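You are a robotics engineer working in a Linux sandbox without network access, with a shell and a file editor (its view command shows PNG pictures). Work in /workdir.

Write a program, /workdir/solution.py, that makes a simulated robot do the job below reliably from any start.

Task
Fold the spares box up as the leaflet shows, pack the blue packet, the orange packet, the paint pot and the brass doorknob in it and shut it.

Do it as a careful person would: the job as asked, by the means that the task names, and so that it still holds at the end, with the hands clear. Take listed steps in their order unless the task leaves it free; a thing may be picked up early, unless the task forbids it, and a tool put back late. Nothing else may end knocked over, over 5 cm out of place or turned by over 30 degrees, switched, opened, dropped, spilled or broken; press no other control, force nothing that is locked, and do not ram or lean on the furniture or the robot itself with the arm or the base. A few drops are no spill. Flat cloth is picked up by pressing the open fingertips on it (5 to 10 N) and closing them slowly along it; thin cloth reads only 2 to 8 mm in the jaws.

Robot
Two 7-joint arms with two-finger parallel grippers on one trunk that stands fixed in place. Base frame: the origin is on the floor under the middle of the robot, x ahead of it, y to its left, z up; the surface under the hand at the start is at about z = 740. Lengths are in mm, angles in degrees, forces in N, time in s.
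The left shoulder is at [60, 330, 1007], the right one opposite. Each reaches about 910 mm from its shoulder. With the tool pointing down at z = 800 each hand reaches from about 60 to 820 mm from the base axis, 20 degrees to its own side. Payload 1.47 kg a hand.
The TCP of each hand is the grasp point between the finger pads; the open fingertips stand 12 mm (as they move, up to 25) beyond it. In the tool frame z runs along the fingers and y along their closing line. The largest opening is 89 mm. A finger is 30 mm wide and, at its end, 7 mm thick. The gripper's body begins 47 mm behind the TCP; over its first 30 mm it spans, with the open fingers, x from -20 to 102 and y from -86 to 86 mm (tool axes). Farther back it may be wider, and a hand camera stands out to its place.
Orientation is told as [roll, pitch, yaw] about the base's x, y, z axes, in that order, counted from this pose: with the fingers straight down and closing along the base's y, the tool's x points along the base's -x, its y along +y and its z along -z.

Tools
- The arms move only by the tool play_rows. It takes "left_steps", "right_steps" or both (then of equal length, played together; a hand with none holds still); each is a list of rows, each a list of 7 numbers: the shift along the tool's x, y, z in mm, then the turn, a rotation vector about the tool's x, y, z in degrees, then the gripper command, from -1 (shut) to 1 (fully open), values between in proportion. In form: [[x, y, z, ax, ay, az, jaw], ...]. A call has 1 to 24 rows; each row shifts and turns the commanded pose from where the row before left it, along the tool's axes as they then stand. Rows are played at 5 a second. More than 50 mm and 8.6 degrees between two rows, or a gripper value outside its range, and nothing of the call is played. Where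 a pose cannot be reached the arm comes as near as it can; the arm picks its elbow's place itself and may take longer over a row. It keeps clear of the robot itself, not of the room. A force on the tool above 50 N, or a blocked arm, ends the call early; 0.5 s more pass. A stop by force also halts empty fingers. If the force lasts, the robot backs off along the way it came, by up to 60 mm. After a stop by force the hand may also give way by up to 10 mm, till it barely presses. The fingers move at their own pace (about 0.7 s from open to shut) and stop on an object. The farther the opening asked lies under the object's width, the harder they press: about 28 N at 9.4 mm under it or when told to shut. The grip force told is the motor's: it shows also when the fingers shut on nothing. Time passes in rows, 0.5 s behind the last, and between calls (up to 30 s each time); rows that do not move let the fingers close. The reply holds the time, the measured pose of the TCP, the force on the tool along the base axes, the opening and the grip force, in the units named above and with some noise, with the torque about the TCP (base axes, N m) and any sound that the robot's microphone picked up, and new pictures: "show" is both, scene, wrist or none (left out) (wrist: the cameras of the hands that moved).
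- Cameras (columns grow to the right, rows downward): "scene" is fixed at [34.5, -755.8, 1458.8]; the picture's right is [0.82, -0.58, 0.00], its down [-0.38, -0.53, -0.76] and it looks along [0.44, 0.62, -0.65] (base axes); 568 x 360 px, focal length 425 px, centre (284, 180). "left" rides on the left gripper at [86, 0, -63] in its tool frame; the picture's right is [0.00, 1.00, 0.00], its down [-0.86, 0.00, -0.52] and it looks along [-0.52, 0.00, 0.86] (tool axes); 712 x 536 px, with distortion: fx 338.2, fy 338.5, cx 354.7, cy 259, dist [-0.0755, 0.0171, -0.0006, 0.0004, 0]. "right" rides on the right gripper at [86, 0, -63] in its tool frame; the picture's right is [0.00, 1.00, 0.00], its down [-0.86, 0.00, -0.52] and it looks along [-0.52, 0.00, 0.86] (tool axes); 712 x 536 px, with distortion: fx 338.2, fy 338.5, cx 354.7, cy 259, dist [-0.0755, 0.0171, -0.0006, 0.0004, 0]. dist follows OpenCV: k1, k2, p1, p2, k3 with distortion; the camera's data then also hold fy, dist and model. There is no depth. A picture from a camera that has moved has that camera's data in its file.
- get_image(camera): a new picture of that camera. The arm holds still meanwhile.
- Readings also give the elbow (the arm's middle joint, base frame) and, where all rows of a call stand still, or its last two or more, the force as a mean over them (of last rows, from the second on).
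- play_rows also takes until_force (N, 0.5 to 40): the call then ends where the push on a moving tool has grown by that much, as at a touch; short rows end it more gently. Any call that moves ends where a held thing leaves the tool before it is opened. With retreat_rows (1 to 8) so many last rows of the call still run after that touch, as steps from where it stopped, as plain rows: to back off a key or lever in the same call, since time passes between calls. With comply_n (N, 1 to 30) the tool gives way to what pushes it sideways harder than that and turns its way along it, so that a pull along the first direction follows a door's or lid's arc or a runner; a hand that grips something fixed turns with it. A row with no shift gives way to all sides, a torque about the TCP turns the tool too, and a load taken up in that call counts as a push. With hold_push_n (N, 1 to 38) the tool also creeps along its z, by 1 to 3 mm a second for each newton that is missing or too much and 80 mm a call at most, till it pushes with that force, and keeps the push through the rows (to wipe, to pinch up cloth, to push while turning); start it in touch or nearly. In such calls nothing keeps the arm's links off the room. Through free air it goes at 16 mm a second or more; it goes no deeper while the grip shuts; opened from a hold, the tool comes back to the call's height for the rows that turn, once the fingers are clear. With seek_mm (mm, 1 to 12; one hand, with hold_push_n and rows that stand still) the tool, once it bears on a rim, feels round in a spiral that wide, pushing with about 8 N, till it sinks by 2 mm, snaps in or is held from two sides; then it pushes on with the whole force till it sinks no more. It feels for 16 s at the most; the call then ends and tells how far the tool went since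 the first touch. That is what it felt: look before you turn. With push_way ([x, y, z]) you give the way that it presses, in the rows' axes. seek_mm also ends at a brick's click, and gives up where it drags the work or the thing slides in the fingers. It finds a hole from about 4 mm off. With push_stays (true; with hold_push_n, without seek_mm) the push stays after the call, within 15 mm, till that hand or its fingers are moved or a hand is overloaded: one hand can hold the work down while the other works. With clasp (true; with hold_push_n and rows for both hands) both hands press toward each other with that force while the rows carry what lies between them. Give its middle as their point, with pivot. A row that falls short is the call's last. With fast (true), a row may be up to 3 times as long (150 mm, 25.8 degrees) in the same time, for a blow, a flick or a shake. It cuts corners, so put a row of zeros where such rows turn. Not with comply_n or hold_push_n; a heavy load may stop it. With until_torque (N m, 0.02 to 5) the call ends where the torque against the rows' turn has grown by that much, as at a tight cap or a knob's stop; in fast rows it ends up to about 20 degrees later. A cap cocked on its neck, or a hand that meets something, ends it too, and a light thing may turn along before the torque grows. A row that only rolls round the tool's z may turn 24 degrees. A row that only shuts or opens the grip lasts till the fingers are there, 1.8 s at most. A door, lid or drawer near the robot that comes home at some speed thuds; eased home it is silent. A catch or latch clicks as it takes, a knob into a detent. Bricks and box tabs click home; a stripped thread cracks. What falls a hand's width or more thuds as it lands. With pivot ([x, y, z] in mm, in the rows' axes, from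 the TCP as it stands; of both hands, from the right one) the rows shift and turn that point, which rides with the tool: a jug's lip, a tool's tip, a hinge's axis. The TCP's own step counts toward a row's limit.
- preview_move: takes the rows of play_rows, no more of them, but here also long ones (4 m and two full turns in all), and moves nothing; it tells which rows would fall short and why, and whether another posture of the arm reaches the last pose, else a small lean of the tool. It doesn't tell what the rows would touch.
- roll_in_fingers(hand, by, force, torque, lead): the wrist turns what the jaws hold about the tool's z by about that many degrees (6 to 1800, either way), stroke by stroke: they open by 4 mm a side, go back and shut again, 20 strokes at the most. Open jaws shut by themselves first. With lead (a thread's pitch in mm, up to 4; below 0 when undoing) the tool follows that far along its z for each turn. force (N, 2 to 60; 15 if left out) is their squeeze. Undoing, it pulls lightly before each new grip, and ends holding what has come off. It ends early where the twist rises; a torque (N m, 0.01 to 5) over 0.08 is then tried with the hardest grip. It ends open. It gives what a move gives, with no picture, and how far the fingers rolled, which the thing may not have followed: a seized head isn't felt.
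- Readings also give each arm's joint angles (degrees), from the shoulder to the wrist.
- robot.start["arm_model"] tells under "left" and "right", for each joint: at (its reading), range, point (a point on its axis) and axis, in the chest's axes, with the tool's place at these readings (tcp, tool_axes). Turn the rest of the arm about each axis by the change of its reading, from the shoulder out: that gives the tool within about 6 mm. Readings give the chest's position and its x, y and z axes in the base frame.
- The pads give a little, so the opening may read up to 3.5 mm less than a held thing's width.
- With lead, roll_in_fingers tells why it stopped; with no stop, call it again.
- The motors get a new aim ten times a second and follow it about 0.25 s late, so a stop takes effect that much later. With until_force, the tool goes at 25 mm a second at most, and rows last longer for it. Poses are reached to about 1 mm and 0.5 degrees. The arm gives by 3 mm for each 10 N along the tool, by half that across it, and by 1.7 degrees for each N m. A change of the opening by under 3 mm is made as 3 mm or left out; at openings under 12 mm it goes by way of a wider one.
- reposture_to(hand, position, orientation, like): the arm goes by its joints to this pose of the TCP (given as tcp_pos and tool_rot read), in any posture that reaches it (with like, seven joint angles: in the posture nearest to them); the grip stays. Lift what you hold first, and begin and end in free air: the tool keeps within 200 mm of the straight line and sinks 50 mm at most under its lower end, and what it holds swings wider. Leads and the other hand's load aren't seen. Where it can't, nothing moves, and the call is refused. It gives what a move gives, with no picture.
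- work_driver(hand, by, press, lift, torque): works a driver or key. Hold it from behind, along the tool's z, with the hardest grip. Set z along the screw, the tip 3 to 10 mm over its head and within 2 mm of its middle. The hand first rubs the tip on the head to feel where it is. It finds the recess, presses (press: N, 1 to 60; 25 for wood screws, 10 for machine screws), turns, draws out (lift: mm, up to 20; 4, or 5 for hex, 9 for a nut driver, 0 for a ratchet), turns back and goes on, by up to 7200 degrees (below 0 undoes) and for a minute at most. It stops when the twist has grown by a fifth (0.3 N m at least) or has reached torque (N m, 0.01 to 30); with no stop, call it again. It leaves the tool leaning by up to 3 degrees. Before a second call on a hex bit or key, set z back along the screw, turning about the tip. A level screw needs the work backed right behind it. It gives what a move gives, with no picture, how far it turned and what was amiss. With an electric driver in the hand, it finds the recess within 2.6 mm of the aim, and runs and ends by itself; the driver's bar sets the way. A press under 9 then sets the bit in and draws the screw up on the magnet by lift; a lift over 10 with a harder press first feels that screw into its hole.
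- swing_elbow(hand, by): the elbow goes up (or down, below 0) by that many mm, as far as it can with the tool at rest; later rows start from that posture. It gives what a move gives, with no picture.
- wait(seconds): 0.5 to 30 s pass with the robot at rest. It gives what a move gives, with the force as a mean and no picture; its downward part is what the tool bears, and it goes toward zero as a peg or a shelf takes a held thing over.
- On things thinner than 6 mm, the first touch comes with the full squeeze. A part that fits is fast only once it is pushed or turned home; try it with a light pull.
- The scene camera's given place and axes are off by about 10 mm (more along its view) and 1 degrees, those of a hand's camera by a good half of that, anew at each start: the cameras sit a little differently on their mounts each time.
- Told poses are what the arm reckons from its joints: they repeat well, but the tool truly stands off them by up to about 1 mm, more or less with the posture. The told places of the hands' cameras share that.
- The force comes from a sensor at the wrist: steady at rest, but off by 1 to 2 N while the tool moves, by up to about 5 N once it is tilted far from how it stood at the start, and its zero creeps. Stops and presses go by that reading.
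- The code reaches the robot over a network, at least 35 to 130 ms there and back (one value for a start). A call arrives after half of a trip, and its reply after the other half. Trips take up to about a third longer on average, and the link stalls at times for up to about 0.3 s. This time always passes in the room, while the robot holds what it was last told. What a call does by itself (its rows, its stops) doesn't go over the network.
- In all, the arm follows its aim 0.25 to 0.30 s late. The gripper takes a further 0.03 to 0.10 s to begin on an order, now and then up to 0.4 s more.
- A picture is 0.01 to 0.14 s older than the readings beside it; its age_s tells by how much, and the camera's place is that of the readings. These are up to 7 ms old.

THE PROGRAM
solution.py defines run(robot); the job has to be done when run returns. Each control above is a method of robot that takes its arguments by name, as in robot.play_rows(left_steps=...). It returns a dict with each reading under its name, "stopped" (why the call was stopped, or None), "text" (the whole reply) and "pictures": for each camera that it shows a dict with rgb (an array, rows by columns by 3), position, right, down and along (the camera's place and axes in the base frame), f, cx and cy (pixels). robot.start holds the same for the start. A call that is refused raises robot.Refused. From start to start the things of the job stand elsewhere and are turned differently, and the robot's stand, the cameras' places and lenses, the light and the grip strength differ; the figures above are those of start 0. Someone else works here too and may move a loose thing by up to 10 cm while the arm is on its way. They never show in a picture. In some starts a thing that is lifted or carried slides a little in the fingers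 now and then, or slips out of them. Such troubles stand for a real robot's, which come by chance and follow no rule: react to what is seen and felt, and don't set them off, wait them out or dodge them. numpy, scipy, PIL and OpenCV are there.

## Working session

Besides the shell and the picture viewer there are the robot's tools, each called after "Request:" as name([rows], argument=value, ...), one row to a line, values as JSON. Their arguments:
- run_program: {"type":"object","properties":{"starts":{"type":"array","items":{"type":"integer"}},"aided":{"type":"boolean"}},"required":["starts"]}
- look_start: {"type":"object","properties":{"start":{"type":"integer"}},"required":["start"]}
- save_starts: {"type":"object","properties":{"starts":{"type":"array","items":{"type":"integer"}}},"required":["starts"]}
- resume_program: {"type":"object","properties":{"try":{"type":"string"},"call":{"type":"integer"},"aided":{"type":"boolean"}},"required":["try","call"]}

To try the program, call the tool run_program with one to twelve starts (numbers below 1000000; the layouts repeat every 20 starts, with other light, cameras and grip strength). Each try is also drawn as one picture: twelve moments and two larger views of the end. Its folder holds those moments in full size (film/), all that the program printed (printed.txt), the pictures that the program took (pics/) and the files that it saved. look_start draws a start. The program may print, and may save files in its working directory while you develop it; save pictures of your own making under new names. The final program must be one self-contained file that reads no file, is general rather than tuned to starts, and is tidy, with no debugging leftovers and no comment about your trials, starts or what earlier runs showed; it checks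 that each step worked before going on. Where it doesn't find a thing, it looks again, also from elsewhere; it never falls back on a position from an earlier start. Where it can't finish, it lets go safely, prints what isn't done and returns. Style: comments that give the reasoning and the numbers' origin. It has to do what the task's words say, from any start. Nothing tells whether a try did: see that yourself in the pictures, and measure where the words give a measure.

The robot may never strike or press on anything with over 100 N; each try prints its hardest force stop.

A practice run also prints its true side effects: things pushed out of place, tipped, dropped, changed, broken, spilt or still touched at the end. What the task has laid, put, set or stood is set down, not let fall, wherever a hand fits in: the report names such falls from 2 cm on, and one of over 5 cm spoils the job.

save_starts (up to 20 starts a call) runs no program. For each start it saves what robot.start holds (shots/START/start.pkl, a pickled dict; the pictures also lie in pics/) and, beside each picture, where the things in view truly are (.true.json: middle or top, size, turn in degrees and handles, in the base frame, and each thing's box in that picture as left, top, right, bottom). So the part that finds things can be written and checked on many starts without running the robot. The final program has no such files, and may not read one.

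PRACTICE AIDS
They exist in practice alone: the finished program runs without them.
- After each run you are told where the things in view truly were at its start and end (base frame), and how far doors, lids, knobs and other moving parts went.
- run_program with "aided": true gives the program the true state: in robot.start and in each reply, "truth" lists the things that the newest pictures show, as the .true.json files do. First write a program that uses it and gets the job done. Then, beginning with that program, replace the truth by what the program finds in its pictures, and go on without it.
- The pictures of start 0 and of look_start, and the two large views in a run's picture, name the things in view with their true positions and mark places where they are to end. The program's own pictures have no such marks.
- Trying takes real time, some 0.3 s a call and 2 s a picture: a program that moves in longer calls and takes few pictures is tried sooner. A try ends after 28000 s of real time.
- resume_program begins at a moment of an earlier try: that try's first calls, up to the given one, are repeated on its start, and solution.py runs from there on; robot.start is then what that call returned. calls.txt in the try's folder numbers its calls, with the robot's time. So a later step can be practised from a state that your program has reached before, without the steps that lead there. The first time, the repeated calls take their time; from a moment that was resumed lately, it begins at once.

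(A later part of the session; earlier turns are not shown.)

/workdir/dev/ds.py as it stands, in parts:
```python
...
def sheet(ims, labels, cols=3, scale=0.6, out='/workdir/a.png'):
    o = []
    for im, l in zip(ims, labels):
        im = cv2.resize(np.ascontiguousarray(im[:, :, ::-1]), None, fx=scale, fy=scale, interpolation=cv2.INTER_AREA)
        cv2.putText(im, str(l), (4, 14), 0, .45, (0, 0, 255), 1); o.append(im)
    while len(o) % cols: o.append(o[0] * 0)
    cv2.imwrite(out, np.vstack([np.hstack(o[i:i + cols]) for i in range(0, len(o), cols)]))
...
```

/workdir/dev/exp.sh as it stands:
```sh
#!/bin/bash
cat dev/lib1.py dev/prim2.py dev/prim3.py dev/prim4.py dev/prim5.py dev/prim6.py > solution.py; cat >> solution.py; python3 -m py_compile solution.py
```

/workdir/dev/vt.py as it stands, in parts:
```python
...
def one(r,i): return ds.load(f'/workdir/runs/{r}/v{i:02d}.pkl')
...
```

```bash
cd /workdir && sed -n 1,330p src/c_job.py
```

```text
class Lever:
    """One hand turning one panel up about its crease.

    Its frame has the crease as the y axis and x (called u) pointing out along the flat panel.  The fingers stand
    side by side along the panel's edge and push with their narrow faces."""

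    def __init__(self, arms, hand, frame, length, width, camera_in=True):
        self.arms, self.hand, self.frame, self.length, self.width = arms, hand, frame, length, width
        self.axes, self.edge = down(0 if camera_in else 180), HALF_FINGER * (1 if camera_in else -1)
        self.felt, self.pressed = vec(0, 0, 0), 4.5

    def at(self, u, z, lean=0, lead=0, lift=0):
        """The foremost of the fingertips' inner corners at u, the lowest at z; one finger leads and lifts by so many mm."""
        span = self.width + 8
        tilt = turn(Z, np.degrees(lead / span)) @ turn(X, np.degrees(lift / span)) @ turn(Y, lean)
        p = vec(u + abs(lead) / 2, 0, z + lift / 2) + self.felt
        return self.frame.aim(p, tilt @ self.axes, self.width, self.edge)

    def move(self, path, *args, **options):
        return self.arms.move(*args, **{self.hand: path}, **options)

    def tip(self):
        return self.frame.local(self.arms.tip(self.hand, self.edge))

    def touch(self, goal, force):
        touched = self.move(goal, 1, until_force=force)
        self.arms.sync(self.hand)
        return touched

    def pry(self, push, overhang=0):
        """Get the fingertips 6 mm below the edge of a flat panel.

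        No finger fits under 3 mm of card.  So one nib presses on the cut edge and lifts it by friction as the
        hand rocks; then the other finger, still down on the table, takes over with its pad, and the first comes
        down beside it.  Where the panel overhangs the table, both pads can simply lift it; where no edge is
        felt, it is off the table already."""
        length, lead, lift = self.length, 2 * NIB, 5.5
        self.felt = vec(0, 0, 0)
        self.arms.travel(**{self.hand: self.at(length + 6 + overhang, 6, 0, lead)})
        self.move(self.at(length + 6, 4, 0, lead), 10)
        on_table = self.touch(self.at(length + 6, -4, 0, lead), 2.5)
        if on_table:
            self.felt[2], z = self.tip()[2], 0
        else:
            lead, z = 0, -6
        self.move(self.at(length + 5, z, 0, lead))
        free = self.arms.force(self.hand)
        if not self.touch(self.at(length - 10, z, 0, lead), 4):
            return
        u = self.tip()[0] - lead / 2 - push / GIVE
        self.move(self.at(u, z, 0, lead), 2)
        lacking = push - (self.arms.force(self.hand) - free) @ self.frame.axes[:, 0]
        if lacking > 1:
            u -= min(3.5, lacking / 1.5)
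            self.move(self.at(u, z, 0, lead), 2)
        if on_table:
            self.move(self.at(u, 0.3, 0, lead, lift), swing=2)
            self.move([self.at(u, 0.3, 0, -3, lift), self.at(u, 0.3, 0, -3), self.at(u, 0.3)], swing=2.5)
        else:
            self.move(self.at(u - 1, 2), 2)
        self.felt[0] = self.tip()[0] - length + 0.5
        self.pressed = self.tip()[0] - u

    def arc(self, angle):
        """The fingers behind the panel's edge when it stands at this angle.

        As soon as the table leaves room, they lean by 18 degrees so that their faces lift, and press in less."""
        corner = (0, HALF) + self.length * unit(angle) + HALF * unit(angle - 90)
        lean = np.interp(angle, [60, 100], [18, 8]) if angle > 60 else np.interp(corner[1], [8.5, 16.7], [0, 18])
        overlap = np.interp(angle, [40, 70], [7.5, 9])
        press = np.interp(angle, [15, 35, 60], [self.pressed, 5.5, 4.5])
        face = max(90 - lean, angle)
        u, z = corner - overlap * unit(face) - press * unit(face - 90)
        return self.at(u, max(z, 0.7 + (2 * HALF_FINGER - NIB) * unit(lean)[1]), lean)

    def raise_to(self, top, push):
        self.pry(push)
        self.move([self.arc(a) for a in (*np.arange(12, 66, 6), *np.arange(68, top - 3, 9.4), top)])

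    def crease(self, top, push):
        """Bend to top and hold: after 4 s a crease keeps 0.65 of its bend beyond 12 degrees."""
        self.raise_to(top, push)
        self.arms.pause(self.hand, 4.2)
        free = min(80, 0.65 * (top - 12) - 15)
        u = self.length * unit(free)[0] + 16
        self.move([self.arc(a) for a in np.linspace(top - 12, free, 4)] + [self.at(u, 40, 5), self.at(u, 80)])


class Job:
    # Where the things go in the box: that leaves the fingers room beside them, and the wings and the flap theirs.
    PLACES = dict(zip(THINGS, ((-35, 35), (35, 35), (35, -35), (-35, -35))))
    # The middle of a wing's straight edge.
    WING_AT = 232
    # A nib slips off the cut edge under a push of less than about 8 N, and shoves the box at 12 N.
    PUSHES = 9, 8.3, 9.7

    def __init__(self, robot):
        self.arms, self.eyes = Arms(robot), Eyes(robot)
        self.doing, self.edge, self.goal = 'finding the blank', None, None
        self.dropped, self.slides = set(), dict.fromkeys(THINGS, 0)

    @property
    def box(self):
        return self.eyes.box

    def ensure(self, what, done, step, rounds=2, needed=False):
        """Repeat a step, which is told how hard to pry, till a look shows that it is done.

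        One that is needed in any case is made whatever the first look shows."""
        for push in (*self.PUSHES * rounds, None):
            try:
                self.doing = what
                if done() and not needed:
                    return
                if push:
                    needed = False
                    step(push)
            except Trouble as trouble:
                print(f'{what}: {trouble}'[:150])
                self.arms.let_go()
        raise GiveUp('it does not come right')

    # ---- looking ----

    def find_box(self):
        """Look from high up, and from more places till the box is found."""
        pictures = []
        for x, y in ((430, 250), (330, 160), (500, 330)):
            self.arms.travel(250, left=WORLD.aim((x, y, 300), down(180), 89), right=WORLD.aim((x, -y, 300), down(180), 89))
            pictures += [self.eyes.snap(hand) for hand in HANDS]
            if self.eyes.search_box(pictures):
                self.eyes.fit_box(pictures, (16, 8))
                return
        raise GiveUp('the box is nowhere to be seen')

    def calibrate(self):
        """The cameras sit up to 20 mm off their told places.  Views of the flat blank from all round show how."""
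        for _ in range(3):
            self.find_box()
            pictures = []
            for left, right, z, yaw in ((230, -110, 260, 270), (325, -165, 110, 270), (230, -110, 150, 180),
                                        (325, -165, 110, 90), (230, -110, 200, 90)):
                with suppress(Trouble):
                    self.arms.travel(left=self.box.aim((0, left, z), down(yaw), 89),
                                     right=self.box.aim((0, right, z), down(yaw), 89))
                pictures += [self.eyes.snap(hand) for hand in HANDS]
            if self.eyes.fit_box(pictures, (24, 12, 6, 4), calibrate=True):
                return
        raise GiveUp('the views of the blank do not agree')

    def view(self, hand, x, y, z, yaw, panel=None):
        """Look at the box from this place in its frame; that renews its pose and measures the panel's angle."""
        for _ in range(3):
            self.arms.travel(**{hand: self.box.aim((x, y, z), down(yaw), 80)})
            picture = self.eyes.snap(hand)
            if self.eyes.watch(picture, panel):
                return picture
            self.find_box()
        raise GiveUp('the box does not look as it should')

    def angle(self, panel, *place):
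        self.view(*place, panel=panel)
        return self.eyes.angles[panel]

    def park_left(self):
        self.arms.travel(left=WORLD.aim((350, 380, 250), down(180), 40))

    def look_round(self):
        """Find the things from above the table's right half; while one is missing, look from more places.

        The camera looks along the table first: with the dark floor in view it burns the pale things out."""
        self.park_left()
        seen = {}
        for k, (*place, yaw) in enumerate(((460, -60, 280, 270), (460, -300, 280, 270), (460, -500, 280, 270),
                                           (400, -330, 280, 90), (570, -330, 200, 180), (570, -100, 200, 180),
                                           (350, -330, 200, 180), (350, -100, 200, 180), (420, 130, 280, 180))):
            self.arms.travel(right=WORLD.aim(place, down(yaw), 89))
            picture = self.eyes.snap('right')
            self.eyes.read_table(picture)
            for name in THINGS:
                thing = self.eyes.sight(picture, name)
                if thing and (name not in seen or thing.fit > seen[name].fit):
                    seen[name] = thing
            if k >= 2 and len(seen) == len(THINGS):
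                self.eyes.things = seen
                return
        raise GiveUp('not found: ' + ', '.join(name for name in THINGS if name not in seen))

    def spot(self, name):
        """Measure a thing from close above.  If it isn't seen there, find it anew."""
        for _ in range(5):
            _, frame, _, opening = self.best_grip(name)
            self.arms.travel(right=self.over(frame, (35, 0, 110), opening))
            if name not in self.eyes.note_things(self.eyes.snap('right')):
                self.look_round()
            if np.linalg.norm(self.eyes.things[name].frame.origin - frame.origin) < 20:
                return
        raise GiveUp(f'the {name} cannot be made out')

    # ---- carrying ----

    @staticmethod
    def over(frame, p, width):
        """A waypoint of the right hand with the fingers down.  Near its shoulder the wrist leans out of the way."""
        away = (frame.world(p) - (*SHOULDER['right'], 0)) * (1, 1, 0)
        lean = np.clip((230 - np.linalg.norm(away)) / 4, 0, 15)
        axis = np.cross(Z, away) @ frame.axes / np.linalg.norm(away)
        return frame.aim(p + 0.4 * lean * Z, turn(axis, lean) @ down(0), width)

    @staticmethod
    def room(frame, opening, obstacles):
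        """How far the open fingers, standing on the table, keep from the obstacles.  They thicken upward."""
        x, y, z = abs(frame.local(obstacles)).T
        return np.maximum(x - HALF_FINGER, y - opening / 2 - FINGER_THICK - 0.28 * z).min()

    def best_grip(self, name, any_way=False):
        """Room, frame, the thing's width there and the opening.  Only a packet's narrow way fits into the box."""
        thing, obstacles, grips = self.eyes.things[name], self.eyes.obstacles(name), []
        length, width, _ = thing.size
        ways = [(yaw, width) for yaw in range(105, 271, 15)] if length == width else \
            [(thing.frame.yaw, width), (thing.frame.yaw + 90, length)][:1 + any_way]
        for yaw, across in ways:
            frame = Frame(*thing.frame.origin[:2], 100 + (yaw - 100) % 180)
            for opening in np.minimum((across + 26, across + 12), FULL_OPEN):
                grips.append((self.room(frame, opening, obstacles), frame, across, opening))
        return max(grips, key=lambda g: min(g[0], 7) + (g[3] - g[2]) / 5 - g[2] / 20 - abs(g[1].yaw - 180) / 100)

    def take(self, name, here, width, opening):
        """Grip a thing; the opening that holds it."""
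        # 4 mm under the width holds with 10 to 19 N, which the cartons bear.  The round brass needs and bears more.
        arms, shut = self.arms, width - (10 if name == 'brass doorknob' else 4)
        arms.travel(right=self.over(here, (0, 0, 70), opening))
        low = self.over(here, (0, 0, self.eyes.things[name].floor + 5), shut)
        if arms.move(20, right=(*low[:2], opening), until_force=8):
            raise Trouble('the fingers came down on something')
        arms.pause('right', 1, shut)
        if arms.width('right') < shut + 1.2:
            raise Trouble('the grip is empty')
        return shut

    def carry(self, name, grip, place, floor):
        """Carry a thing 10 mm over all that stands, and set it down by feel."""
        arms, thing, (_, here, width, opening) = self.arms, self.eyes.things[name], grip
        shut, top = self.take(name, here, width, opening), self.eyes.obstacles(name)[:, 2].max() - TABLE + 15

        def go(*frames):
            arms.move(30, right=[self.over(frame, (0, 0, top), shut) for frame in frames], carrying=True)

        def seen_at():
            return self.eyes.snap('right').held(name, arms.tip('right') + 10 * Z)

        def lower():
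            arms.move(5, right=self.over(place, (0, 0, floor), shut), until_force=3, carrying=True)
            arms.sync('right')
            return arms.tip('right')[2] - TABLE - floor

        self.dropped.add(name)
        gate = self.gate(name) if floor else place
        before = floor and seen_at()
        go(here, gate)
        # A thing that has slid in the fingers would catch on the wall (8 pixels are 4 mm).  It is set down in front
        # of the box and taken anew; one that does so every time is carried higher.
        if floor and not abs(seen_at() - before) < 8:
            self.slides[name] += 1
            if self.slides[name] > 2:
                top += 25
                go(gate)
            else:
                place, floor = gate, 0
        go(place)
        if lower() > 21 and floor:
            # It has met the wall or another thing.
            go(place, gate)
            place, floor = gate, 0
            lower()
        if arms.width('right') > shut + 1.2:
            self.dropped.remove(name)
        arms.pause('right', 0.6, width + 14)
        arms.move(right=arms.shifted('right', 75 * Z))
        self.eyes.things[name] = Thing(place.child(0, 0, thing.frame.yaw - here.yaw), thing.size, floor)

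    def pick_and_place(self, name, place):
        """Carry a thing to its place in the box or, with no place, aside.  A cramped thing is freed first."""
        self.spot(name)
        things = self.eyes.things
        if self.best_grip(name, not place)[0] < 0:
            nearest = sorted(things, key=lambda n: np.linalg.norm(things[n].frame.origin - things[name].frame.origin))
            name, place = max(nearest[:2], key=lambda n: self.best_grip(n, True)[0]), None
            self.spot(name)
        grip = self.best_grip(name, not place)
        self.carry(name, grip, place or self.free_spot(name), CARD if place else 0)

    # ---- making room ----

    def workplace(self):
        """Where the blank is to lie: square, and as near as the arms allow, clear of what stands behind it.

        Its near side must lie wholly on the table with room for a finger, or else well over the edge.  And it lies
        so far to the right that the left wrist has room at the lid's near wing."""
        x = max(375, self.edge + (110 if self.edge > 255 else 152))
        wrist = x - 228 - SHOULDER['left'][0]
        y = SHOULDER['left'][1] - self.WING_AT - np.sqrt(max(0, ARM_ROOM ** 2 - wrist ** 2))
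        return Frame(x, min(y, 10), 0)

    def stages(self):
        """The blank's way: it turns about its middle, as friction makes it, and then goes along the table."""
        middle, goal = self.box.child(0, MIDDLE, 0), self.goal.origin
        yaws = np.linspace(middle.yaw, 0, int(abs(middle.yaw) / 3) + 2)
        frames = [Frame(*middle.origin[:2], yaw).child(0, -MIDDLE, 0) for yaw in yaws]
        x, y, _ = frames[-1].origin
        # Friction at the pushing fingers lets it go up to 10 degrees aslant.
        far = abs(goal[1] - y)
        end = np.clip(goal[0], x - 0.17 * far, x + 0.17 * far), goal[1]
        return frames + [Frame(*q, 0) for q in np.linspace((x, y), end, int(far / 22) + 2)]

    def in_the_way(self, p):
        """Whether a thing at p would be met by the sliding blank, or by the fingers that work round it."""
        x, y, _ = self.goal.local(p)
        return (abs(x) < 240 and y > -285) or any(
            (abs(x) < 185 and y > -240) or (abs(x) < 135 and y > -285)
            for x, y, _ in (frame.local(p) for frame in self.stages()))

    def gate(self, name):
        """A place in front of the box, as far from the other things as may be."""
        obstacles = self.eyes.obstacles(name)
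        return max((self.box.child(x, y, 270) for y in (-165, -195) for x in (0, 35, 70, 105)),
                   key=lambda frame: min(self.room(frame, 70, obstacles), 30))

    def free_spot(self, name):
        """The nearest bare place beyond the blank's front with room for the fingers."""
```

```bash
cd /workdir && sed -n 331,620p src/c_job.py; cat src/d_run.py src/exp.sh
```

```text
        things = self.eyes.things
        spots = [vec(x, y, TABLE) for x in np.arange(max(300, self.edge + 70), self.edge + 340, 15)
                 for y in np.arange(self.goal.origin[1] - 310, -600, -15)]
        for spot in sorted(spots, key=lambda s: np.linalg.norm(s - things[name].frame.origin)):
            if (all(np.linalg.norm(spot - t.frame.origin) > 100 for n, t in things.items() if n != name)
                    and not self.in_the_way(spot + 20 * Y) and self.eyes.is_bare(spot[:2], 45)):
                return Frame(*spot[:2], 180)
        raise GiveUp(f'there is no free place for the {name}')

    def make_room(self):
        def hindering():
            return [name for name, thing in self.eyes.things.items() if self.in_the_way(thing.frame.origin)]

        def clear():
            self.look_round()
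            self.edge = self.eyes.table_edge()
            self.goal = self.workplace()
            return not hindering()

        def put_aside(_):
            for name in sorted(hindering(), key=lambda n: self.eyes.things[n].frame.origin[1]):
                self.pick_and_place(name, None)

        self.ensure('making room for the blank', clear, put_aside)

    def shove(self, frames, width, slack, **edges):
        """Take the blank through these frames with the fingers' narrow faces, since their backs ride up on card.

        For each hand: a point on an edge, the heading of that edge's outward normal, and the tool's yaw."""
        def at(frame, gap, z):
            return {hand: frame.aim((*(p + (HALF_FINGER + gap) * unit(heading)), z), down(yaw), width)
                    for hand, (p, heading, yaw) in edges.items()}

        self.arms.travel(60, **at(frames[0], 9, 10))
        self.arms.move(4, **at(frames[0], 9, 0.7))
        path = [at(frame, slack, 0.7) for frame in frames[:1] + frames + frames[-1:] * 2] + [at(frames[-1], 8, 0.7)]
        self.arms.move(**{hand: [p[hand] for p in path] for hand in HANDS})
        self.arms.move(**at(frames[-1], 8, 60))
        self.eyes.box = frames[-1]

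    def slide_blank(self):
        """A pressing finger grips card no better than the table does, so the blank is pushed by its edges."""
        def off_lengthwise():
            return abs(self.box.yaw) > 4 or not -25 < self.box.origin[1] - self.goal.origin[1] < 6

        def in_place():
            self.view('left', 0, 230, 240, 270)
            self.view('right', 0, -150, 200, 270)
            return not off_lengthwise() and abs(self.box.origin[0] - self.goal.origin[0]) < 6 and abs(self.box.yaw) < 2

        def slide(_):
            if off_lengthwise():
                self.shove(self.stages(), 80, 2, left=((0, FLAP_Y + FLAP), 90, 270), right=((0, -195.5), 270, 270))
                return
            x, y, _ = self.box.origin
            side = 1 if x > self.goal.origin[0] else -1
            frames = [Frame(*q) for q in np.linspace((x, y, self.box.yaw), (self.goal.origin[0], y, 0), 8)]
            heading = 90 - 74 * side
            self.shove(frames, 0, 0, left=((72 * side, 334), heading, heading), right=((83 * side, -172), 90 - 90 * side, 180))

        self.ensure('sliding the blank into place', in_place, slide)

    # ---- folding ----

    def hold(self, hand, y, lean, yaw, against=(0, 0, 0), push=35, z=CARD, width=40):
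        """Hold the box down on its middle line; the wrist leans by `lean` toward the front, out of the way."""
        goal = self.box.aim((0, y, z + HALF_FINGER * abs(unit(lean)[1])), turn(X, lean) @ down(yaw), width)
        self.arms.hold(hand, goal, push, self.box.axes @ against)

    def fold_side(self, side):
        panel, yaw = ('side', side), 90 - 90 * side

        def crease(push):
            self.hold('right', -40, 30, 90, (-5 * side, 0, 0))
            Lever(self.arms, 'left', self.box.child(BASE_X * side, 20, yaw), WALL, 50).crease(162, push)

        self.ensure('folding a side up', lambda: self.angle(panel, 'left', 100 * side, 60, 140, yaw) > 78, crease,
                    needed=True)

    def fold_ear(self, side, end):
        """Sweep the ear round with one finger, then squeeze it back against its side between both."""
        hand = 'left' if end > 0 else 'right'

        def at(out, along, width, z=17):
            p = side * (BASE_X + out + width / 2), end * (EAR_Y + along + HALF_FINGER), z
            return self.box.aim(p, down(270), width)

        def behind(angle, radius, width):
            along, inward = radius * unit(angle) + HALF * unit(angle - 90)
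            return at(np.interp(angle, [70, 100], [FINGER_THICK + 2, 0]) - inward, along, width)

        def crease(_):
            self.hold(*(('right', -40, 30, 90) if end > 0 else ('left', 55, -30, 270)))
            # Bending the side over has splayed the ear outward by up to 40 degrees.
            self.arms.travel(75, **{hand: at(56, 22, 0, 60)})
            sweep = [behind(a, 36, w) for a, w in zip(range(0, 121, 20), (0, 0, 18, 35, 52, 52, 52))]
            self.arms.move(24, **{hand: [at(56, 22, 0), at(30, 26, 0)] + sweep})
            top = 157
            self.arms.move(rows=3, **{hand: behind(top, 42, 42 * unit(top)[1] - HALF * unit(top)[0] + HALF)})
            self.arms.pause(hand, 3.4)
            self.arms.move(**{hand: [behind(120, 36, 52)] * 2})
            self.arms.move(**{hand: [behind(90, 36, 52), at(-36, 24, 52), at(-36, 24, 52, 85)]})

        self.ensure('turning an ear in',
                    lambda: self.angle(('ear', side, end), hand, -40 * side, end * 95 - 15, 160, 270) > 76, crease,
                    needed=True)

    def raise_front(self, push):
        """Stand the front wall up against the ears and push its upper part over them, to crease the wall's top."""
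        self.hold('left', 55, -30, 270)
        lever = Lever(self.arms, 'right', self.box.child(0, -BASE_Y, -90), FRONT, 30)
        lever.raise_to(84, push)
        lever.felt[0] = 0
        over = [(0, RIM) + 43 * unit(90 + a) + HALF * unit(a) for a in (10, 25, 45, 65, 85)] + [(-58, 46), (-58, 35)]
        lever.move([lever.at(*p) for p in over], rows=4)
        self.arms.pause('right', 3)
        lever.move([lever.at(-55, 55), lever.at(-30, 95), lever.at(10, 120)], 20)

    def roll_front(self):
        """Astride the front wall, draw the inner wall down and against the ears till its tabs are in the slots."""
        self.hold('left', 0, -30, 270)
        box, arms = self.box, self.arms

        def at(y, z, width, lean=0):
            """The inner finger's pad at y from the front wall's crease; leaning brings the outer finger lower."""
            return box.aim((0, *((y - BASE_Y, z) - width / 2 * unit(lean))), turn(X, lean) @ down(180), width)

        arms.travel(110, right=at(-55, 110, 44, 42))
        # The inner finger pushes the inner wall over from behind while the outer one stands the front wall up.
        arms.move(12, right=[at(-55, 72, 44, 42), at(-10, 66, 44, 42), at(29, 59, 44, 42), at(36, 50, 42, 22)])
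        arms.move(rows=2, right=[at(y, z, y + 3) for y, z in ((38, 39), (38, 28), (35, 19), (30, 13), (27, 10))])
        # The tabs scrape over the base on their way; a rising finger lifts them instead of jamming them.
        arms.move(rows=5, right=[at(y, z, y + 2) for y, z in ((23, 14), (19, 18), (15, 21), (11, 24), (7, 26))])
        arms.move(rows=6, right=at(3.4, 27, 0))
        arms.move(rows=5, right=at(3.4, 14, 0), until_force=30)
        arms.move(rows=3, right=at(23.4, 22, 40))
        arms.move(right=at(23.4, 75, 40))
        arms.move(rows=4, right=at(3.4, 60, 0))
        arms.move(3, right=at(3.4, 40, 0), until_force=25)
        arms.move(right=at(3.4, 75, 0))

    def fold_front(self):
        """With its tabs out of the slots the wall springs back to about 52 degrees."""
        def latched():
            self.arms.travel(left=self.box.aim((0, 300, 150), down(270), 80))
            self.view('right', 0, 10, 230, 180, 'front')
            self.arms.travel(right=self.box.aim((0, -170, 150), down(180), 44))
            return self.eyes.angles['front'] > 76 and self.eyes.angles['top'] > 60

        def roll(push):
            if self.eyes.angles['top'] < 30:
                self.raise_front(push)
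            else:
                self.roll_front()

        self.ensure('rolling the front wall in', latched, roll, 3)
        self.eyes.angles.update(LATCHED | dict.fromkeys(SIDES, 90))

    def fold_wing(self, side):
        panel, yaw = ('wing', side), 90 - 90 * side

        def crease(push):
            self.hold('right', 160, 42, 270, (-5 * side, 0, 0))
            Lever(self.arms, 'left', self.box.child(WING_X * side, self.WING_AT, yaw), WING, 40).crease(163, push)

        self.ensure('folding a wing up', lambda: self.angle(panel, 'left', 0, 262, 160, 270) > 86, crease, needed=True)

    def fold_flap(self):
        """The flap is only half creased: springing against the inner wall, it is what keeps the lid shut."""
        def crease(push):
            self.hold('right', 160, 42, 270, (0, -5, 0))
            Lever(self.arms, 'left', self.box.child(0, FLAP_Y, 90), FLAP, 40, camera_in=False).crease(108, push)

        self.ensure('folding the flap up', lambda: self.angle('flap', 'left', 0, 262, 160, 270) > 48, crease, needed=True)

    # ---- packing ----

    def is_packed(self, name):
        """In the box, clear of where the wings and the flap come in, and under the lid."""
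        x, y, z = self.box.local(self.eyes.things[name].rim()).T
        return abs(x).max() < 76 and y.min() > -68 and y.max() < 86 and z.max() < RIM - HALF

    def place_in_box(self, name):
        """The thing's own place; if another thing has fallen there, the nearest one with room."""
        length, width, _ = self.eyes.things[name].size
        obstacles = self.eyes.obstacles(name)

        def merit(p):
            frame = self.box.child(*p, 270)
            x, y, _ = abs(frame.local(obstacles)).T
            room = min(self.room(frame, width + 14, obstacles) + 4, np.maximum(x - length / 2, y - width / 2).min())
            return min(room, 3) - np.linalg.norm(np.subtract(p, self.PLACES[name])) / 100

        return self.box.child(*max(((x, y) for x in range(-35, 36, 5) for y in range(-45, 61, 5)
                                    if -63 < y - length / 2 and y + length / 2 < 80), key=merit), 270)

    def pack(self):
        """In the task's order.  A thing that fell into the box is set down anew, if the fingers can get at it."""
        def packed():
            seen = self.eyes.note_things(self.view('right', 0, -10, 220, 270))
            for name in THINGS:
                if name not in seen and self.is_packed(name):
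                    self.spot(name)
            to_do[:] = [name for name in THINGS
                        if not self.is_packed(name) or (name in self.dropped and self.best_grip(name)[0] > 0)]
            self.doing = 'packing the ' + ', '.join(to_do)
            return not to_do

        to_do = []
        self.park_left()
        self.ensure('packing', packed, lambda _: self.pick_and_place(to_do[0], self.place_in_box(to_do[0])), 7)

    # ---- shutting ----

    def raise_lid(self, push):
        """Bring the lid over the box till its flap hangs just above the front wall."""
        arms = self.arms
        arms.travel(left=self.box.aim((0, 340, 260), down(90), 40))
        self.hold('right', -BASE_Y - 3.4, 10, 90, push=28, z=RIM + HALF, width=60)
        reach = FLAP_Y - BASE_Y + HALF
        lever = Lever(arms, 'left', self.box.child(0, BASE_Y, 90), reach, 40)

        def under(angle, lean, overlap, press):
            edge = (0, HALF) + reach * unit(angle) + HALF * unit(angle - 90)
            return lever.at(*(edge - overlap * unit(max(90 - lean, angle)) - press * unit(-lean)), lean)

        def on_lid(angle, radius, lean):
            corner = min(0, 2 * HALF_FINGER * unit(-lean) @ unit(angle))
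            return lever.at(*((0, RIM) + radius * unit(90 + angle) + (HALF - corner) * unit(angle)), lean)

        # The flap leans out over the lid's edge.
        lever.pry(push, overhang=32)
        # Leaning far, the fingers carry the lid on their faces; pressed along itself it would buckle at its crease.
        lever.move([under(*q) for q in ((3, 8, 7, 5), (5, 24, 7.5, 4.5), (8, 42, 10, 3), (15, 50, 18, 0),
                                        (30, 50, 25, 0), (45, 48, 25, 0), (60, 40, 25, 0), (75, 28, 25, 0))])
        lever.felt[0] = 0
        lever.move([on_lid(0, 140, 25), on_lid(22, 140, 30)], 20)
        arms.travel(62, right=self.box.aim((0, -200, 62), down(90), 60))
        arms.travel(right=self.box.aim((0, -200, 130), down(180), 60))
        lever.move([on_lid(*q) for q in ((40, 125, 40), (55, 100, 50), (68, 75, 50), (73, 70, 50))], 10)
        return lever

    def shut_lid(self, push):
        """One finger turns the flap in behind the front wall while the other presses the lid down."""
        arms, lever = self.arms, self.raise_lid(push)

        def astride(y, z, lean, width):
            """The lower finger's pad at (y, z); the upper one is to rest on the lid."""
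            return self.box.aim((0, *((y, z) + width / 2 * unit(lean))), turn(X, lean) @ down(180), width)

        arms.move(20, right=astride(-150, 105, 25, 51))
        over = dict(back=90, lid=70)
        if self.eyes.likeliest(self.eyes.snap('right').mismatch, [FLAT_LID, dict(back=48, lid=30), over]) != [over]:
            raise Trouble('the lid has not come up')
        arms.move(20, right=[astride(-108, 95, 25, 51), astride(-104, 79, 25, 51)])
        lever.move([lever.at(-20, 110, 50), lever.at(25, 80, 50), lever.at(16, 38, 50)], 20)
        lever.move(lever.at(1, 38, 50), 4)
        arms.move(rows=5, right=[astride(-92, 74, 25, 51), astride(-79, 70, 25, 51), astride(-79, 59, 25, 52),
                                 astride(-79, 59, 25, 40), astride(-79, 59, 25, 29)])
        upper = (-79, 59) + 29 * unit(25)
        arms.move(rows=3, right=[astride(*(upper - w * unit(8)), 8, w) for w in (29, 60)])
        arms.move(4, right=astride(*((upper[0], RIM + 0.5) - 60 * unit(8)), 8, 60), until_force=12)
        arms.pause('right', 4)
        arms.move(15, right=arms.shifted('right', 70 * Z))
        lever.move(lever.at(60, 60, 50))

    def is_shut(self):
        self.arms.travel(200, right=self.box.aim((0, -280, 200), down(180), 60))
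        self.arms.travel(260, left=self.box.aim((60, 60, 260), down(180), 80))
        self.view('left', 60, 60, 260, 180, 'lid')
        return self.eyes.angles['back'] + self.eyes.angles['lid'] > 172

    def work(self):
        self.arms.reposture()
        self.calibrate()
        self.make_room()
        self.slide_blank()
        for side in (1, -1):
            self.fold_side(side)
        for end in (1, -1):
            for side in (-1, 1):
                self.fold_ear(side, end)
        self.fold_front()
        for side in (1, -1):
            self.fold_wing(side)
        self.fold_flap()
        self.pack()
        self.ensure('shutting the lid', self.is_shut, self.shut_lid)


def run(robot):
    job = Job(robot)
    try:
        job.work()
        print('The box is folded, packed and shut.')
    except (Trouble, GiveUp, robot.Refused) as reason:
        print(f'Not finished: stopped while {job.doing}: {reason}')
        with suppress(robot.Refused):
            job.arms.let_go()
#!/bin/bash
cat src/a_core.py src/b_eyes.py src/c_job.py dev/dbg.py > solution.py; cat >> solution.py; python3 -m py_compile solution.py
```

```bash
cd /workdir && cat dev/dbg.py dev/vt.py dev/state.py dev/calls.py dev/replay.py dev/show.py; ls runs | tail -15; ls runs/062_start1 | head -40
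```

```text
# ---- practice only ----
import pickle, traceback
LR = {1: 'right', -1: 'left'}
NAMES = {'front': 'front wall', 'top': 'wall top', 'inner': 'inner wall', 'back': 'back wall', 'lid': 'lid', 'flap': 'lid flap'}
for s_ in (1, -1):
    NAMES['side', s_] = LR[s_] + ' side'; NAMES['wing', s_] = LR[s_] + ' lid wing'
    NAMES['ear', s_, 1] = LR[s_] + ' back ear'; NAMES['ear', s_, -1] = LR[s_] + ' front ear'
class D: all = {}; box = None; n = 0; job = None; last = None; help = False
def take(r):
    th = {t['name'].replace('spares box ', ''): t for t in r.get('truth', [])}; D.all.update(th); est = []
    for n, loc in (('right front ear', (111.25, -88.2)), ('left front ear', (-111.25, -88.2)), ('right back ear', (111.25, 88.2)), ('left back ear', (-111.25, 88.2)), ('front wall', (0, -91.6)), ('back wall', (0, 91.6)), ('left side', (-86.5, 0)), ('right side', (86.5, 0)), ('lid', (0, 139.7)), ('lid flap', (0, 313)), ('right lid wing', (82.2, 226.6)), ('left lid wing', (-82.2, 226.6))):
        if n in th and abs(th[n]['pivot'][2] - 741.5) < 1.1: est.append((loc, th[n]['pivot'][:2]))
    if 'spares box' in th: est.append(((0, 0), th['spares box']['centre'][:2]))
    if len(est) > 2:
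        A = np.array([e[0] for e in est], float); B = np.array([e[1] for e in est], float); a = A - A.mean(0); b = B - B.mean(0)
        yaw = np.degrees(np.arctan2((a[:, 0] * b[:, 1] - a[:, 1] * b[:, 0]).sum(), (a * b).sum()))
        D.box = Frame(*(B.mean(0) - turn(Z, yaw)[:2, :2] @ A.mean(0)), yaw)
    return th
def snap(self, hand):
    r = self.robot.get_image(camera=hand); self.gains.setdefault(hand, white_balance(r['pictures'][hand]['rgb'][:305])); th = take(r); pic = dict(r['pictures'][hand]); pic['rgb'] = cv2.imencode('.png', pic['rgb'])[1]
    j = D.job; fr = lambda f: f and (*f.origin[:2], f.yaw)
    D.last = dict(hand=hand, tag=j.doing, pic=pic, truth=dict(D.all), now=th, box=fr(D.box), poses={h: (*j.arms.pose(h), j.arms.width(h)) for h in HANDS},
                  state=dict(box=fr(self.box), angles=dict(self.angles), mounts={h: m.copy() for h, m in self.mounts.items()}, things={n: (fr(t.frame), t.size, t.floor) for n, t in self.things.items()}, edge=j.edge, gains=dict(self.gains), goal=fr(j.goal), bare=np.packbits(self.bare)))
    pickle.dump(D.last, open(f'v{D.n:02d}.pkl', 'wb')); D.n += 1
    return Picture(r['pictures'][hand], self.mounts[hand], self.gains[hand])
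Eyes.snap = snap
watch0 = Eyes.watch
def watch(self, picture, panel=None):
    before = dict(self.angles); ok = watch0(self, picture, panel); D.last['panel'] = panel; pickle.dump(D.last, open(f'v{D.n - 1:02d}.pkl', 'wb'))
    names = {'front': ['front', 'top', 'inner'], 'lid': ['back', 'lid']}.get(panel, [panel]) if panel else []
    e = (0, 0)
    if D.box is not None:
        c = picture.cast(vec(356, 150), 0); e = (self.box.world(D.box.local(c)) - c)[:2]
    tr = [D.last['now'].get(NAMES[n], {}).get('now', np.nan) for n in names]
    bad = any(n != 'inner' and abs(self.angles[n] - t) > (8 if t > 70 or abs(t) < 1 else 27 if panel == 'front' else 16) for n, t in zip(names, tr)); far = abs(np.array(e)).max()
    if not ok or far > 2.5 or bad or (D.box is None and any(self.angles[n] > 8 for n in names)):
        print(f"{D.n - 1}{'' if ok else '!!'}", *([f'[{e[0]:.0f},{e[1]:.0f}]'] * int(far > 1.5)), *[(n if isinstance(n, str) else n[0])[0] + f'{self.angles[n]:.0f}' + (f'/{t:.0f}' if t == t else '') for n, t in zip(names, tr)], end='; ')
    if D.help and D.box is not None and (not ok or far > 4.5 or bad):
        self.box = D.box; self.angles.update({n: t for n, t in zip(names, tr) if t == t}); ok = True; print('HELP', end='; ')
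    return ok
sight0 = Eyes.sight
def sight(self, picture, name):
    t = sight0(self, picture, name); tr = D.last['now'].get(name)
    if tr:
        c = vec(*tr['centre']); q = picture.project(c)
        if picture.sees(q, 45) and not (t and t.fit > 0.7 and np.linalg.norm((t.frame.origin - c)[:2]) < 6):
            print(f'{D.n - 1}?{name[:3]}', t and (round(t.fit, 2), int(np.linalg.norm((t.frame.origin - c)[:2]))), end='; ')
            if D.help: t = Thing(Frame(*c[:2], tr['yaw']), THINGS[name], CARD * (abs(c[2] - TABLE - THINGS[name][2] / 2) > 2), 0.8)
    return t
Eyes.sight = sight
Eyes.watch = watch
ensure0 = Job.ensure
def ensure(self, what, done, step, *a, **k):
    n = [0]
    def step1(p):
        n[0] += 1
        if n[0] > (2 if 'front' in what or 'sliding' in what else 4 if 'pack' in what else 1): print('AGAIN', what, end='; ')
        step(p)
    ensure0(self, what, done, step1, *a, **k)
Job.ensure = ensure
def restore(job, st):
    e = job.eyes; e.box = Frame(*st['box']); e.angles = dict(st['angles']); job.edge = st['edge']; job.goal = st['goal'] and Frame(*st['goal'])
    for h in HANDS: e.mounts[h][:] = st['mounts'][h]
    e.gains = {h: vec(*g) for h, g in st.get('gains', {}).items()}
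    e.things = {n: Thing(Frame(*f), s, fl) for n, (f, s, fl) in st['things'].items()}
    e.bare = np.unpackbits(st['bare'])[:e.bare.size].reshape(e.bare.shape) > 0 if 'bare' in st else e.bare
cal0 = Job.calibrate
def cal(self):
    cal0(self); e = self.eyes
    print('cal %.2f' % e.score, 'q %.2f' % min(a / b for a, b in e.quality), *([(e.box.origin - D.box.origin)[:2].round(1), round(e.box.yaw - D.box.yaw, 1)] if D.box else []), 'n', D.n, end='; ')
Job.calibrate = cal
sl0 = Job.slide_blank
def sl(self):
    print('edge', self.edge, 'n', D.n, end='; '); sl0(self); print('at', self.box.origin[:2].round(), round(self.box.yaw, 1), end='; ')
Job.slide_blank = sl
held0 = Picture.held
def held(self, name, m):
    r = held0(self, name, m); D.h = getattr(D, 'h', []) + [r]
    if len(D.h) == 2:
        if not abs(D.h[1] - D.h[0]) < 4: print(name[:3], D.h[1] - D.h[0], end='; ')
        D.h = []
    return r
Picture.held = held
take0 = Job.take
def take1(self, *a):
    D.h = []; r = take0(self, *a)
    if self.arms.reply['right_grip_force'] < 9: print('weak', a[0], self.arms.reply['right_grip_force'], end='; ')
    return r
Job.take = take1
move0 = Arms.move
def move(self, *a, **k):
    try: return move0(self, *a, **k)
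    finally:
        if 'click' in self.reply['text']: print('click' * self.reply['text'].count('click'), end=' ')
Arms.move = move
def body(job): job.work()
def run(robot):
    job = D.job = Job(robot); take(robot.start)
    try: body(job); print('DONE')
    except Exception as e:
        print('\nFAILED', job.doing, repr(e)[:200], [f'{f.name}:{f.lineno}' for f in traceback.extract_tb(e.__traceback__)][2:], job.arms.pose('left')[0], job.arms.pose('right')[0])
import sys, time; sys.path.insert(0,'/workdir/dev'); import ds
exec(open('/workdir/src/a_core.py').read()); exec(open('/workdir/src/b_eyes.py').read())
LR = {1: 'right', -1: 'left'}
NAMES = {'front': 'front wall', 'top': 'wall top', 'inner': 'inner wall', 'back': 'back wall', 'lid': 'lid', 'flap': 'lid flap'}
for s in (1, -1):
    NAMES['side', s] = LR[s] + ' side'; NAMES['wing', s] = LR[s] + ' lid wing'
    NAMES['ear', s, 1] = LR[s] + ' back ear'; NAMES['ear', s, -1] = LR[s] + ' front ear'
def tangles(d): 
    a = dict.fromkeys(PANELS, 0.0); a.update({k: d['truth'][n]['now'] for k, n in NAMES.items() if n in d['truth'] and abs(d['truth'][n]['now']) > .5}); return a
def err(e, d): return np.round(np.r_[e.box.origin[:2] - d['box'][:2], e.box.yaw - d['box'][2]], 2)
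def overlay(p, e, reach=4):
    im = np.clip(p.rgb - 8, 0, 255).astype('u1').copy(); pl = e.placed()
    m = (p.draw(pl) * 200).astype('u1'); im[cv2.Canny(m, 20, 40) > 0] = (0, 255, 255)
    for q in p.outline(pl, reach)[2]: cv2.circle(im, tuple(np.round(q).astype(int)), 1, (255, 0, 0), -1)
    return im
def calibrate(D):
    e = Eyes(None); P = [Picture(d['pic'], e.mounts[d['hand']]) for d in D[:8]]
    e.search_box(P[:2]); e0 = err(e, D[0]); e.fit_box(P[:2], (16, 8)); e1 = err(e, D[0])
    ok = e.fit_box(P, (24, 12, 6, 4), True)
    return e, P, (e0, e1, ok)
def restore(d):
    st=d['state']; e=Eyes(None); e.box=st['box'] and Frame(*st['box']); e.angles=dict(st['angles'])
    for h in HANDS: e.mounts[h][:]=st['mounts'][h]
    e.things={n:Thing(Frame(*f),s,fl) for n,(f,s,fl) in st['things'].items()}
    return e, pic(d,e)
def one(r,i): return ds.load(f'/workdir/runs/{r}/v{i:02d}.pkl')
def tanim(p): return np.dstack([np.clip(p.tan*120,0,255).astype('u1')]*3)

import os, functools
@functools.lru_cache(None)
def gains_of(folder, hand):
    for i in (0, 1):
        d = ds.load(f'{folder}/v{i:02d}.pkl')
        if d['state'].get('gains', {}).get(hand) is not None: return d['state']['gains'][hand]
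        if d['hand'] == hand: return white_balance(d['pic']['rgb'][:305])
    return np.ones(3)
def pic(d, e): return Picture(d['pic'], e.mounts[d['hand']], gains_of(os.path.dirname(d['file']), d['hand']))
# prints the state after view i of a run as a literal, and the call to resume at
import sys,re; sys.path.insert(0,'/workdir/dev'); import pickle, numpy as np
r,i=sys.argv[1],int(sys.argv[2])
st=pickle.load(open(f'/workdir/runs/{r}/v{i+1:02d}.pkl','rb'))['state']; st.pop('bare')
np.set_printoptions(legacy='1.25'); st['mounts']={h:m.round(3).tolist() for h,m in st['mounts'].items()}
st['gains']={h:np.round(g,3).tolist() for h,g in st.get('gains',{}).items()}
print('ST =',repr(st))
calls=[l.split()[0] for l in open(f'/workdir/runs/{r}/calls.txt') if 'get_image' in l]
import glob; calls=calls[-len(glob.glob(f'/workdir/runs/{r}/v*.pkl')):]
print('resume at call',calls[i],file=sys.stderr)
import sys; sys.path.insert(0,'/workdir/dev'); import ds
r=sys.argv[1]; c=[l.split()[0] for l in open(f'/workdir/runs/{r}/calls.txt') if 'get_image' in l]
D=ds.run(r); c=c[-len(D):]
print('; '.join(f"{i}@{n}:{d['hand'][0]} {d['tag'][:14]}" for i,(n,d) in enumerate(zip(c,D))))
exec(open('/workdir/dev/vt.py').read())
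# replay the watches of a run with the present code, carrying the state along
np.set_printoptions(suppress=True, linewidth=200)
bad=[]
for r in sys.argv[1:]:
    D=ds.run(r); e=None; out=[]
    for i,d in enumerate(D):
        if 'panel' not in d: continue
        if e is None: e,_=restore(d)
        if np.linalg.norm(err(e,d))>12 or abs(err(e,d)[2])>2: e.box=Frame(*(vec(*d['box'])+(4,-3,1.5)))
        p=pic(d,e); tag=d['panel']; ta=tangles(d); t=time.time()
        ok=e.watch(p,tag); t=time.time()-t
        if tag=='front' and e.angles['front']>84: e.angles.update(LATCHED|dict.fromkeys(SIDES,90))
        c=p.cast(vec(356,150),0); tb=Frame(*d['box']); le=(e.box.world(tb.local(c))-c)[:2]
        names={'front':['front','top','inner'],'lid':['back','lid']}.get(tag,[tag]) if tag else []
        isbad=not ok or abs(le).max()>2.5 or any(abs(e.angles[n]-ta[n])>6 for n in names if ta[n]>=0)
        if isbad or len(sys.argv)==2: out.append(f"{i}{d['hand'][0]}{'' if ok else '!!'} {le[0]:.1f},{le[1]:.1f},{err(e,d)[2]:.1f}"+''.join(f" {(n if isinstance(n,str) else n[0])[:2]} {e.angles[n]:.0f}/{ta[n]:.0f}" for n in names)+(f' {t:.0f}s' if t>2 else ''))
        if isbad: bad.append((overlay(p,e)[:330],f'{r} {i}'))
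    print(r,' | '.join(out))
if bad: ds.sheet([b[0] for b in bad[:12]],[b[1] for b in bad[:12]],3,.65)
exec(open('/workdir/dev/vt.py').read())
r=sys.argv[1]; ims=[];L=[]
for i in map(int,sys.argv[2:]):
    d=one(r,i); e,p=restore(d)
    if 'panel' in d: ok=e.watch(p,d['panel']); print(i,d['panel'],ok,e.quality,err(e,d) if d['box'] else '')
    ims+=[overlay(p,e)[:330],tanim(p)[:330]]; L+=[i,i]
ds.sheet(ims,L,4,.55)
057_start7
057_start9
058_start1
058_start12
058_start14
058_start4
058_start7
058_start9
059_start9
060_start9
061_start9
062_start1
062_start12
062_start14
062_start7
calls.txt
film
film.png
pics
printed.txt
solution.py
v00.pkl
v01.pkl
v02.pkl
v03.pkl
v04.pkl
v05.pkl
v06.pkl
v07.pkl
v08.pkl
v09.pkl
v10.pkl
v11.pkl
v12.pkl
v13.pkl
v14.pkl
v15.pkl
v16.pkl
v17.pkl
v18.pkl
v19.pkl
v20.pkl
v21.pkl
v22.pkl
v23.pkl
v24.pkl
v25.pkl
v26.pkl
v27.pkl
v28.pkl
v29.pkl
v30.pkl
v31.pkl
v32.pkl
v33.pkl
```

```bash
cd /workdir && for r in 062_start1 062_start7 062_start12 062_start14; do ls runs/$r/v*.pkl | tail -1; cat runs/$r/printed.txt | cut -c1-600; done; cat dev/ds.py; python3 - <<'E'
exec(open('/workdir/dev/vt.py').read())
import glob
ims=[];L=[]
for r in ['062_start1','062_start7','062_start12','062_start14']:
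    n=len(glob.glob(f'/workdir/runs/{r}/v*.pkl'))
    for i in (n-3,n-2,n-1):
        d=one(r,i); ims.append(d['pic']['rgb']); L.append(f"{r[4:]} {i} {d['hand']}")
ds.sheet(ims,L,3,.5)
E
```

```text
runs/062_start1/v66.pkl
cal 0.85 q 0.78 [-0.1 -0.3] 0.0 n 12; 13?bra (0.7, 1); weak orange packet 8.1; 18?bra (0.7, 1); edge 238.0 n 20; at [389. -61.] -0.0; clickclick 40 [0,3] f87 t80/92 i90/87; HELP; weak blue packet 8.3; 66 [0,-2] b86/87 l17/92; HELP; DONE
runs/062_start7/v68.pkl
cal 0.82 q 0.92 [-0.8 -0.5] 0.0 n 12; 15?ora None; weak paint pot 4.5; weak orange packet 8.9; edge 190.0 n 22; at [374. -67.] 0.2; clickclick 42 f89 t80/90 i90/89; HELP; weak paint pot 5.3; 68 [-2,-0] b87/87 l9/93; HELP; DONE
runs/062_start12/v71.pkl
cal 0.80 q 0.93 [ 1.2 -0.3] 0.2 n 12; 12?bra (0.6, 0); 16?pai None; 21?bra (0.66, 1); edge 190.0 n 22; at [374. -66.] 0.1; 37 e99/91; HELP; 42 [2,2] f88 t81/94 i90/85; HELP; packing: stopped in row 6 (right hand): the held thing left the tool; the commanded pose is now the measured one
AGAIN packing; DONE
runs/062_start14/v68.pkl
cal 0.85 q 0.72 [-1.  -0.5] -0.3 n 12; 12?bra (0.7, 2); weak orange packet 8.0; weak blue packet 7.3; 20?bra (0.67, 1); edge 190.0 n 22; 24!! [-24,-4]; HELP; at [377. -62.] -0.5; 36 [-2,3] e-41/-39; 37 [-2,3] e103/92; HELP; 39 e99/90; HELP; clickclick 42 [-0,3] f87 t80/94 i90/85; HELP; 48 [0,-3] f64/66; weak blue packet 8.1; weak orange packet 7.5; 68 [-1,-2] b87/87 l23/92; HELP; DONE
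import pickle, glob, cv2, numpy as np, sys
def load(f):
    d = pickle.load(open(f, 'rb')); d['pic']['rgb'] = cv2.imdecode(d['pic']['rgb'], cv2.IMREAD_COLOR); d['file'] = f
    return d
def run(name): return [load(f) for f in sorted(glob.glob(f'/workdir/runs/{name}/v*.pkl'), key=lambda f: (len(f), f))]
def sheet(ims, labels, cols=3, scale=0.6, out='/workdir/a.png'):
    o = []
    for im, l in zip(ims, labels):
        im = cv2.resize(np.ascontiguousarray(im[:, :, ::-1]), None, fx=scale, fy=scale, interpolation=cv2.INTER_AREA)
        cv2.putText(im, str(l), (4, 14), 0, .45, (0, 0, 255), 1); o.append(im)
    while len(o) % cols: o.append(o[0] * 0)
    cv2.imwrite(out, np.vstack([np.hstack(o[i:i + cols]) for i in range(0, len(o), cols)]))
if __name__ == '__main__':
    ds = run(sys.argv[1]); a, b = int(sys.argv[2]), int(sys.argv[3])
    sheet([d['pic']['rgb'] for d in ds[a:b]], [f"{a+i} {d['hand']} {d['tag']}" for i, d in enumerate(ds[a:b])], int(sys.argv[4]), float(sys.argv[5]))
```

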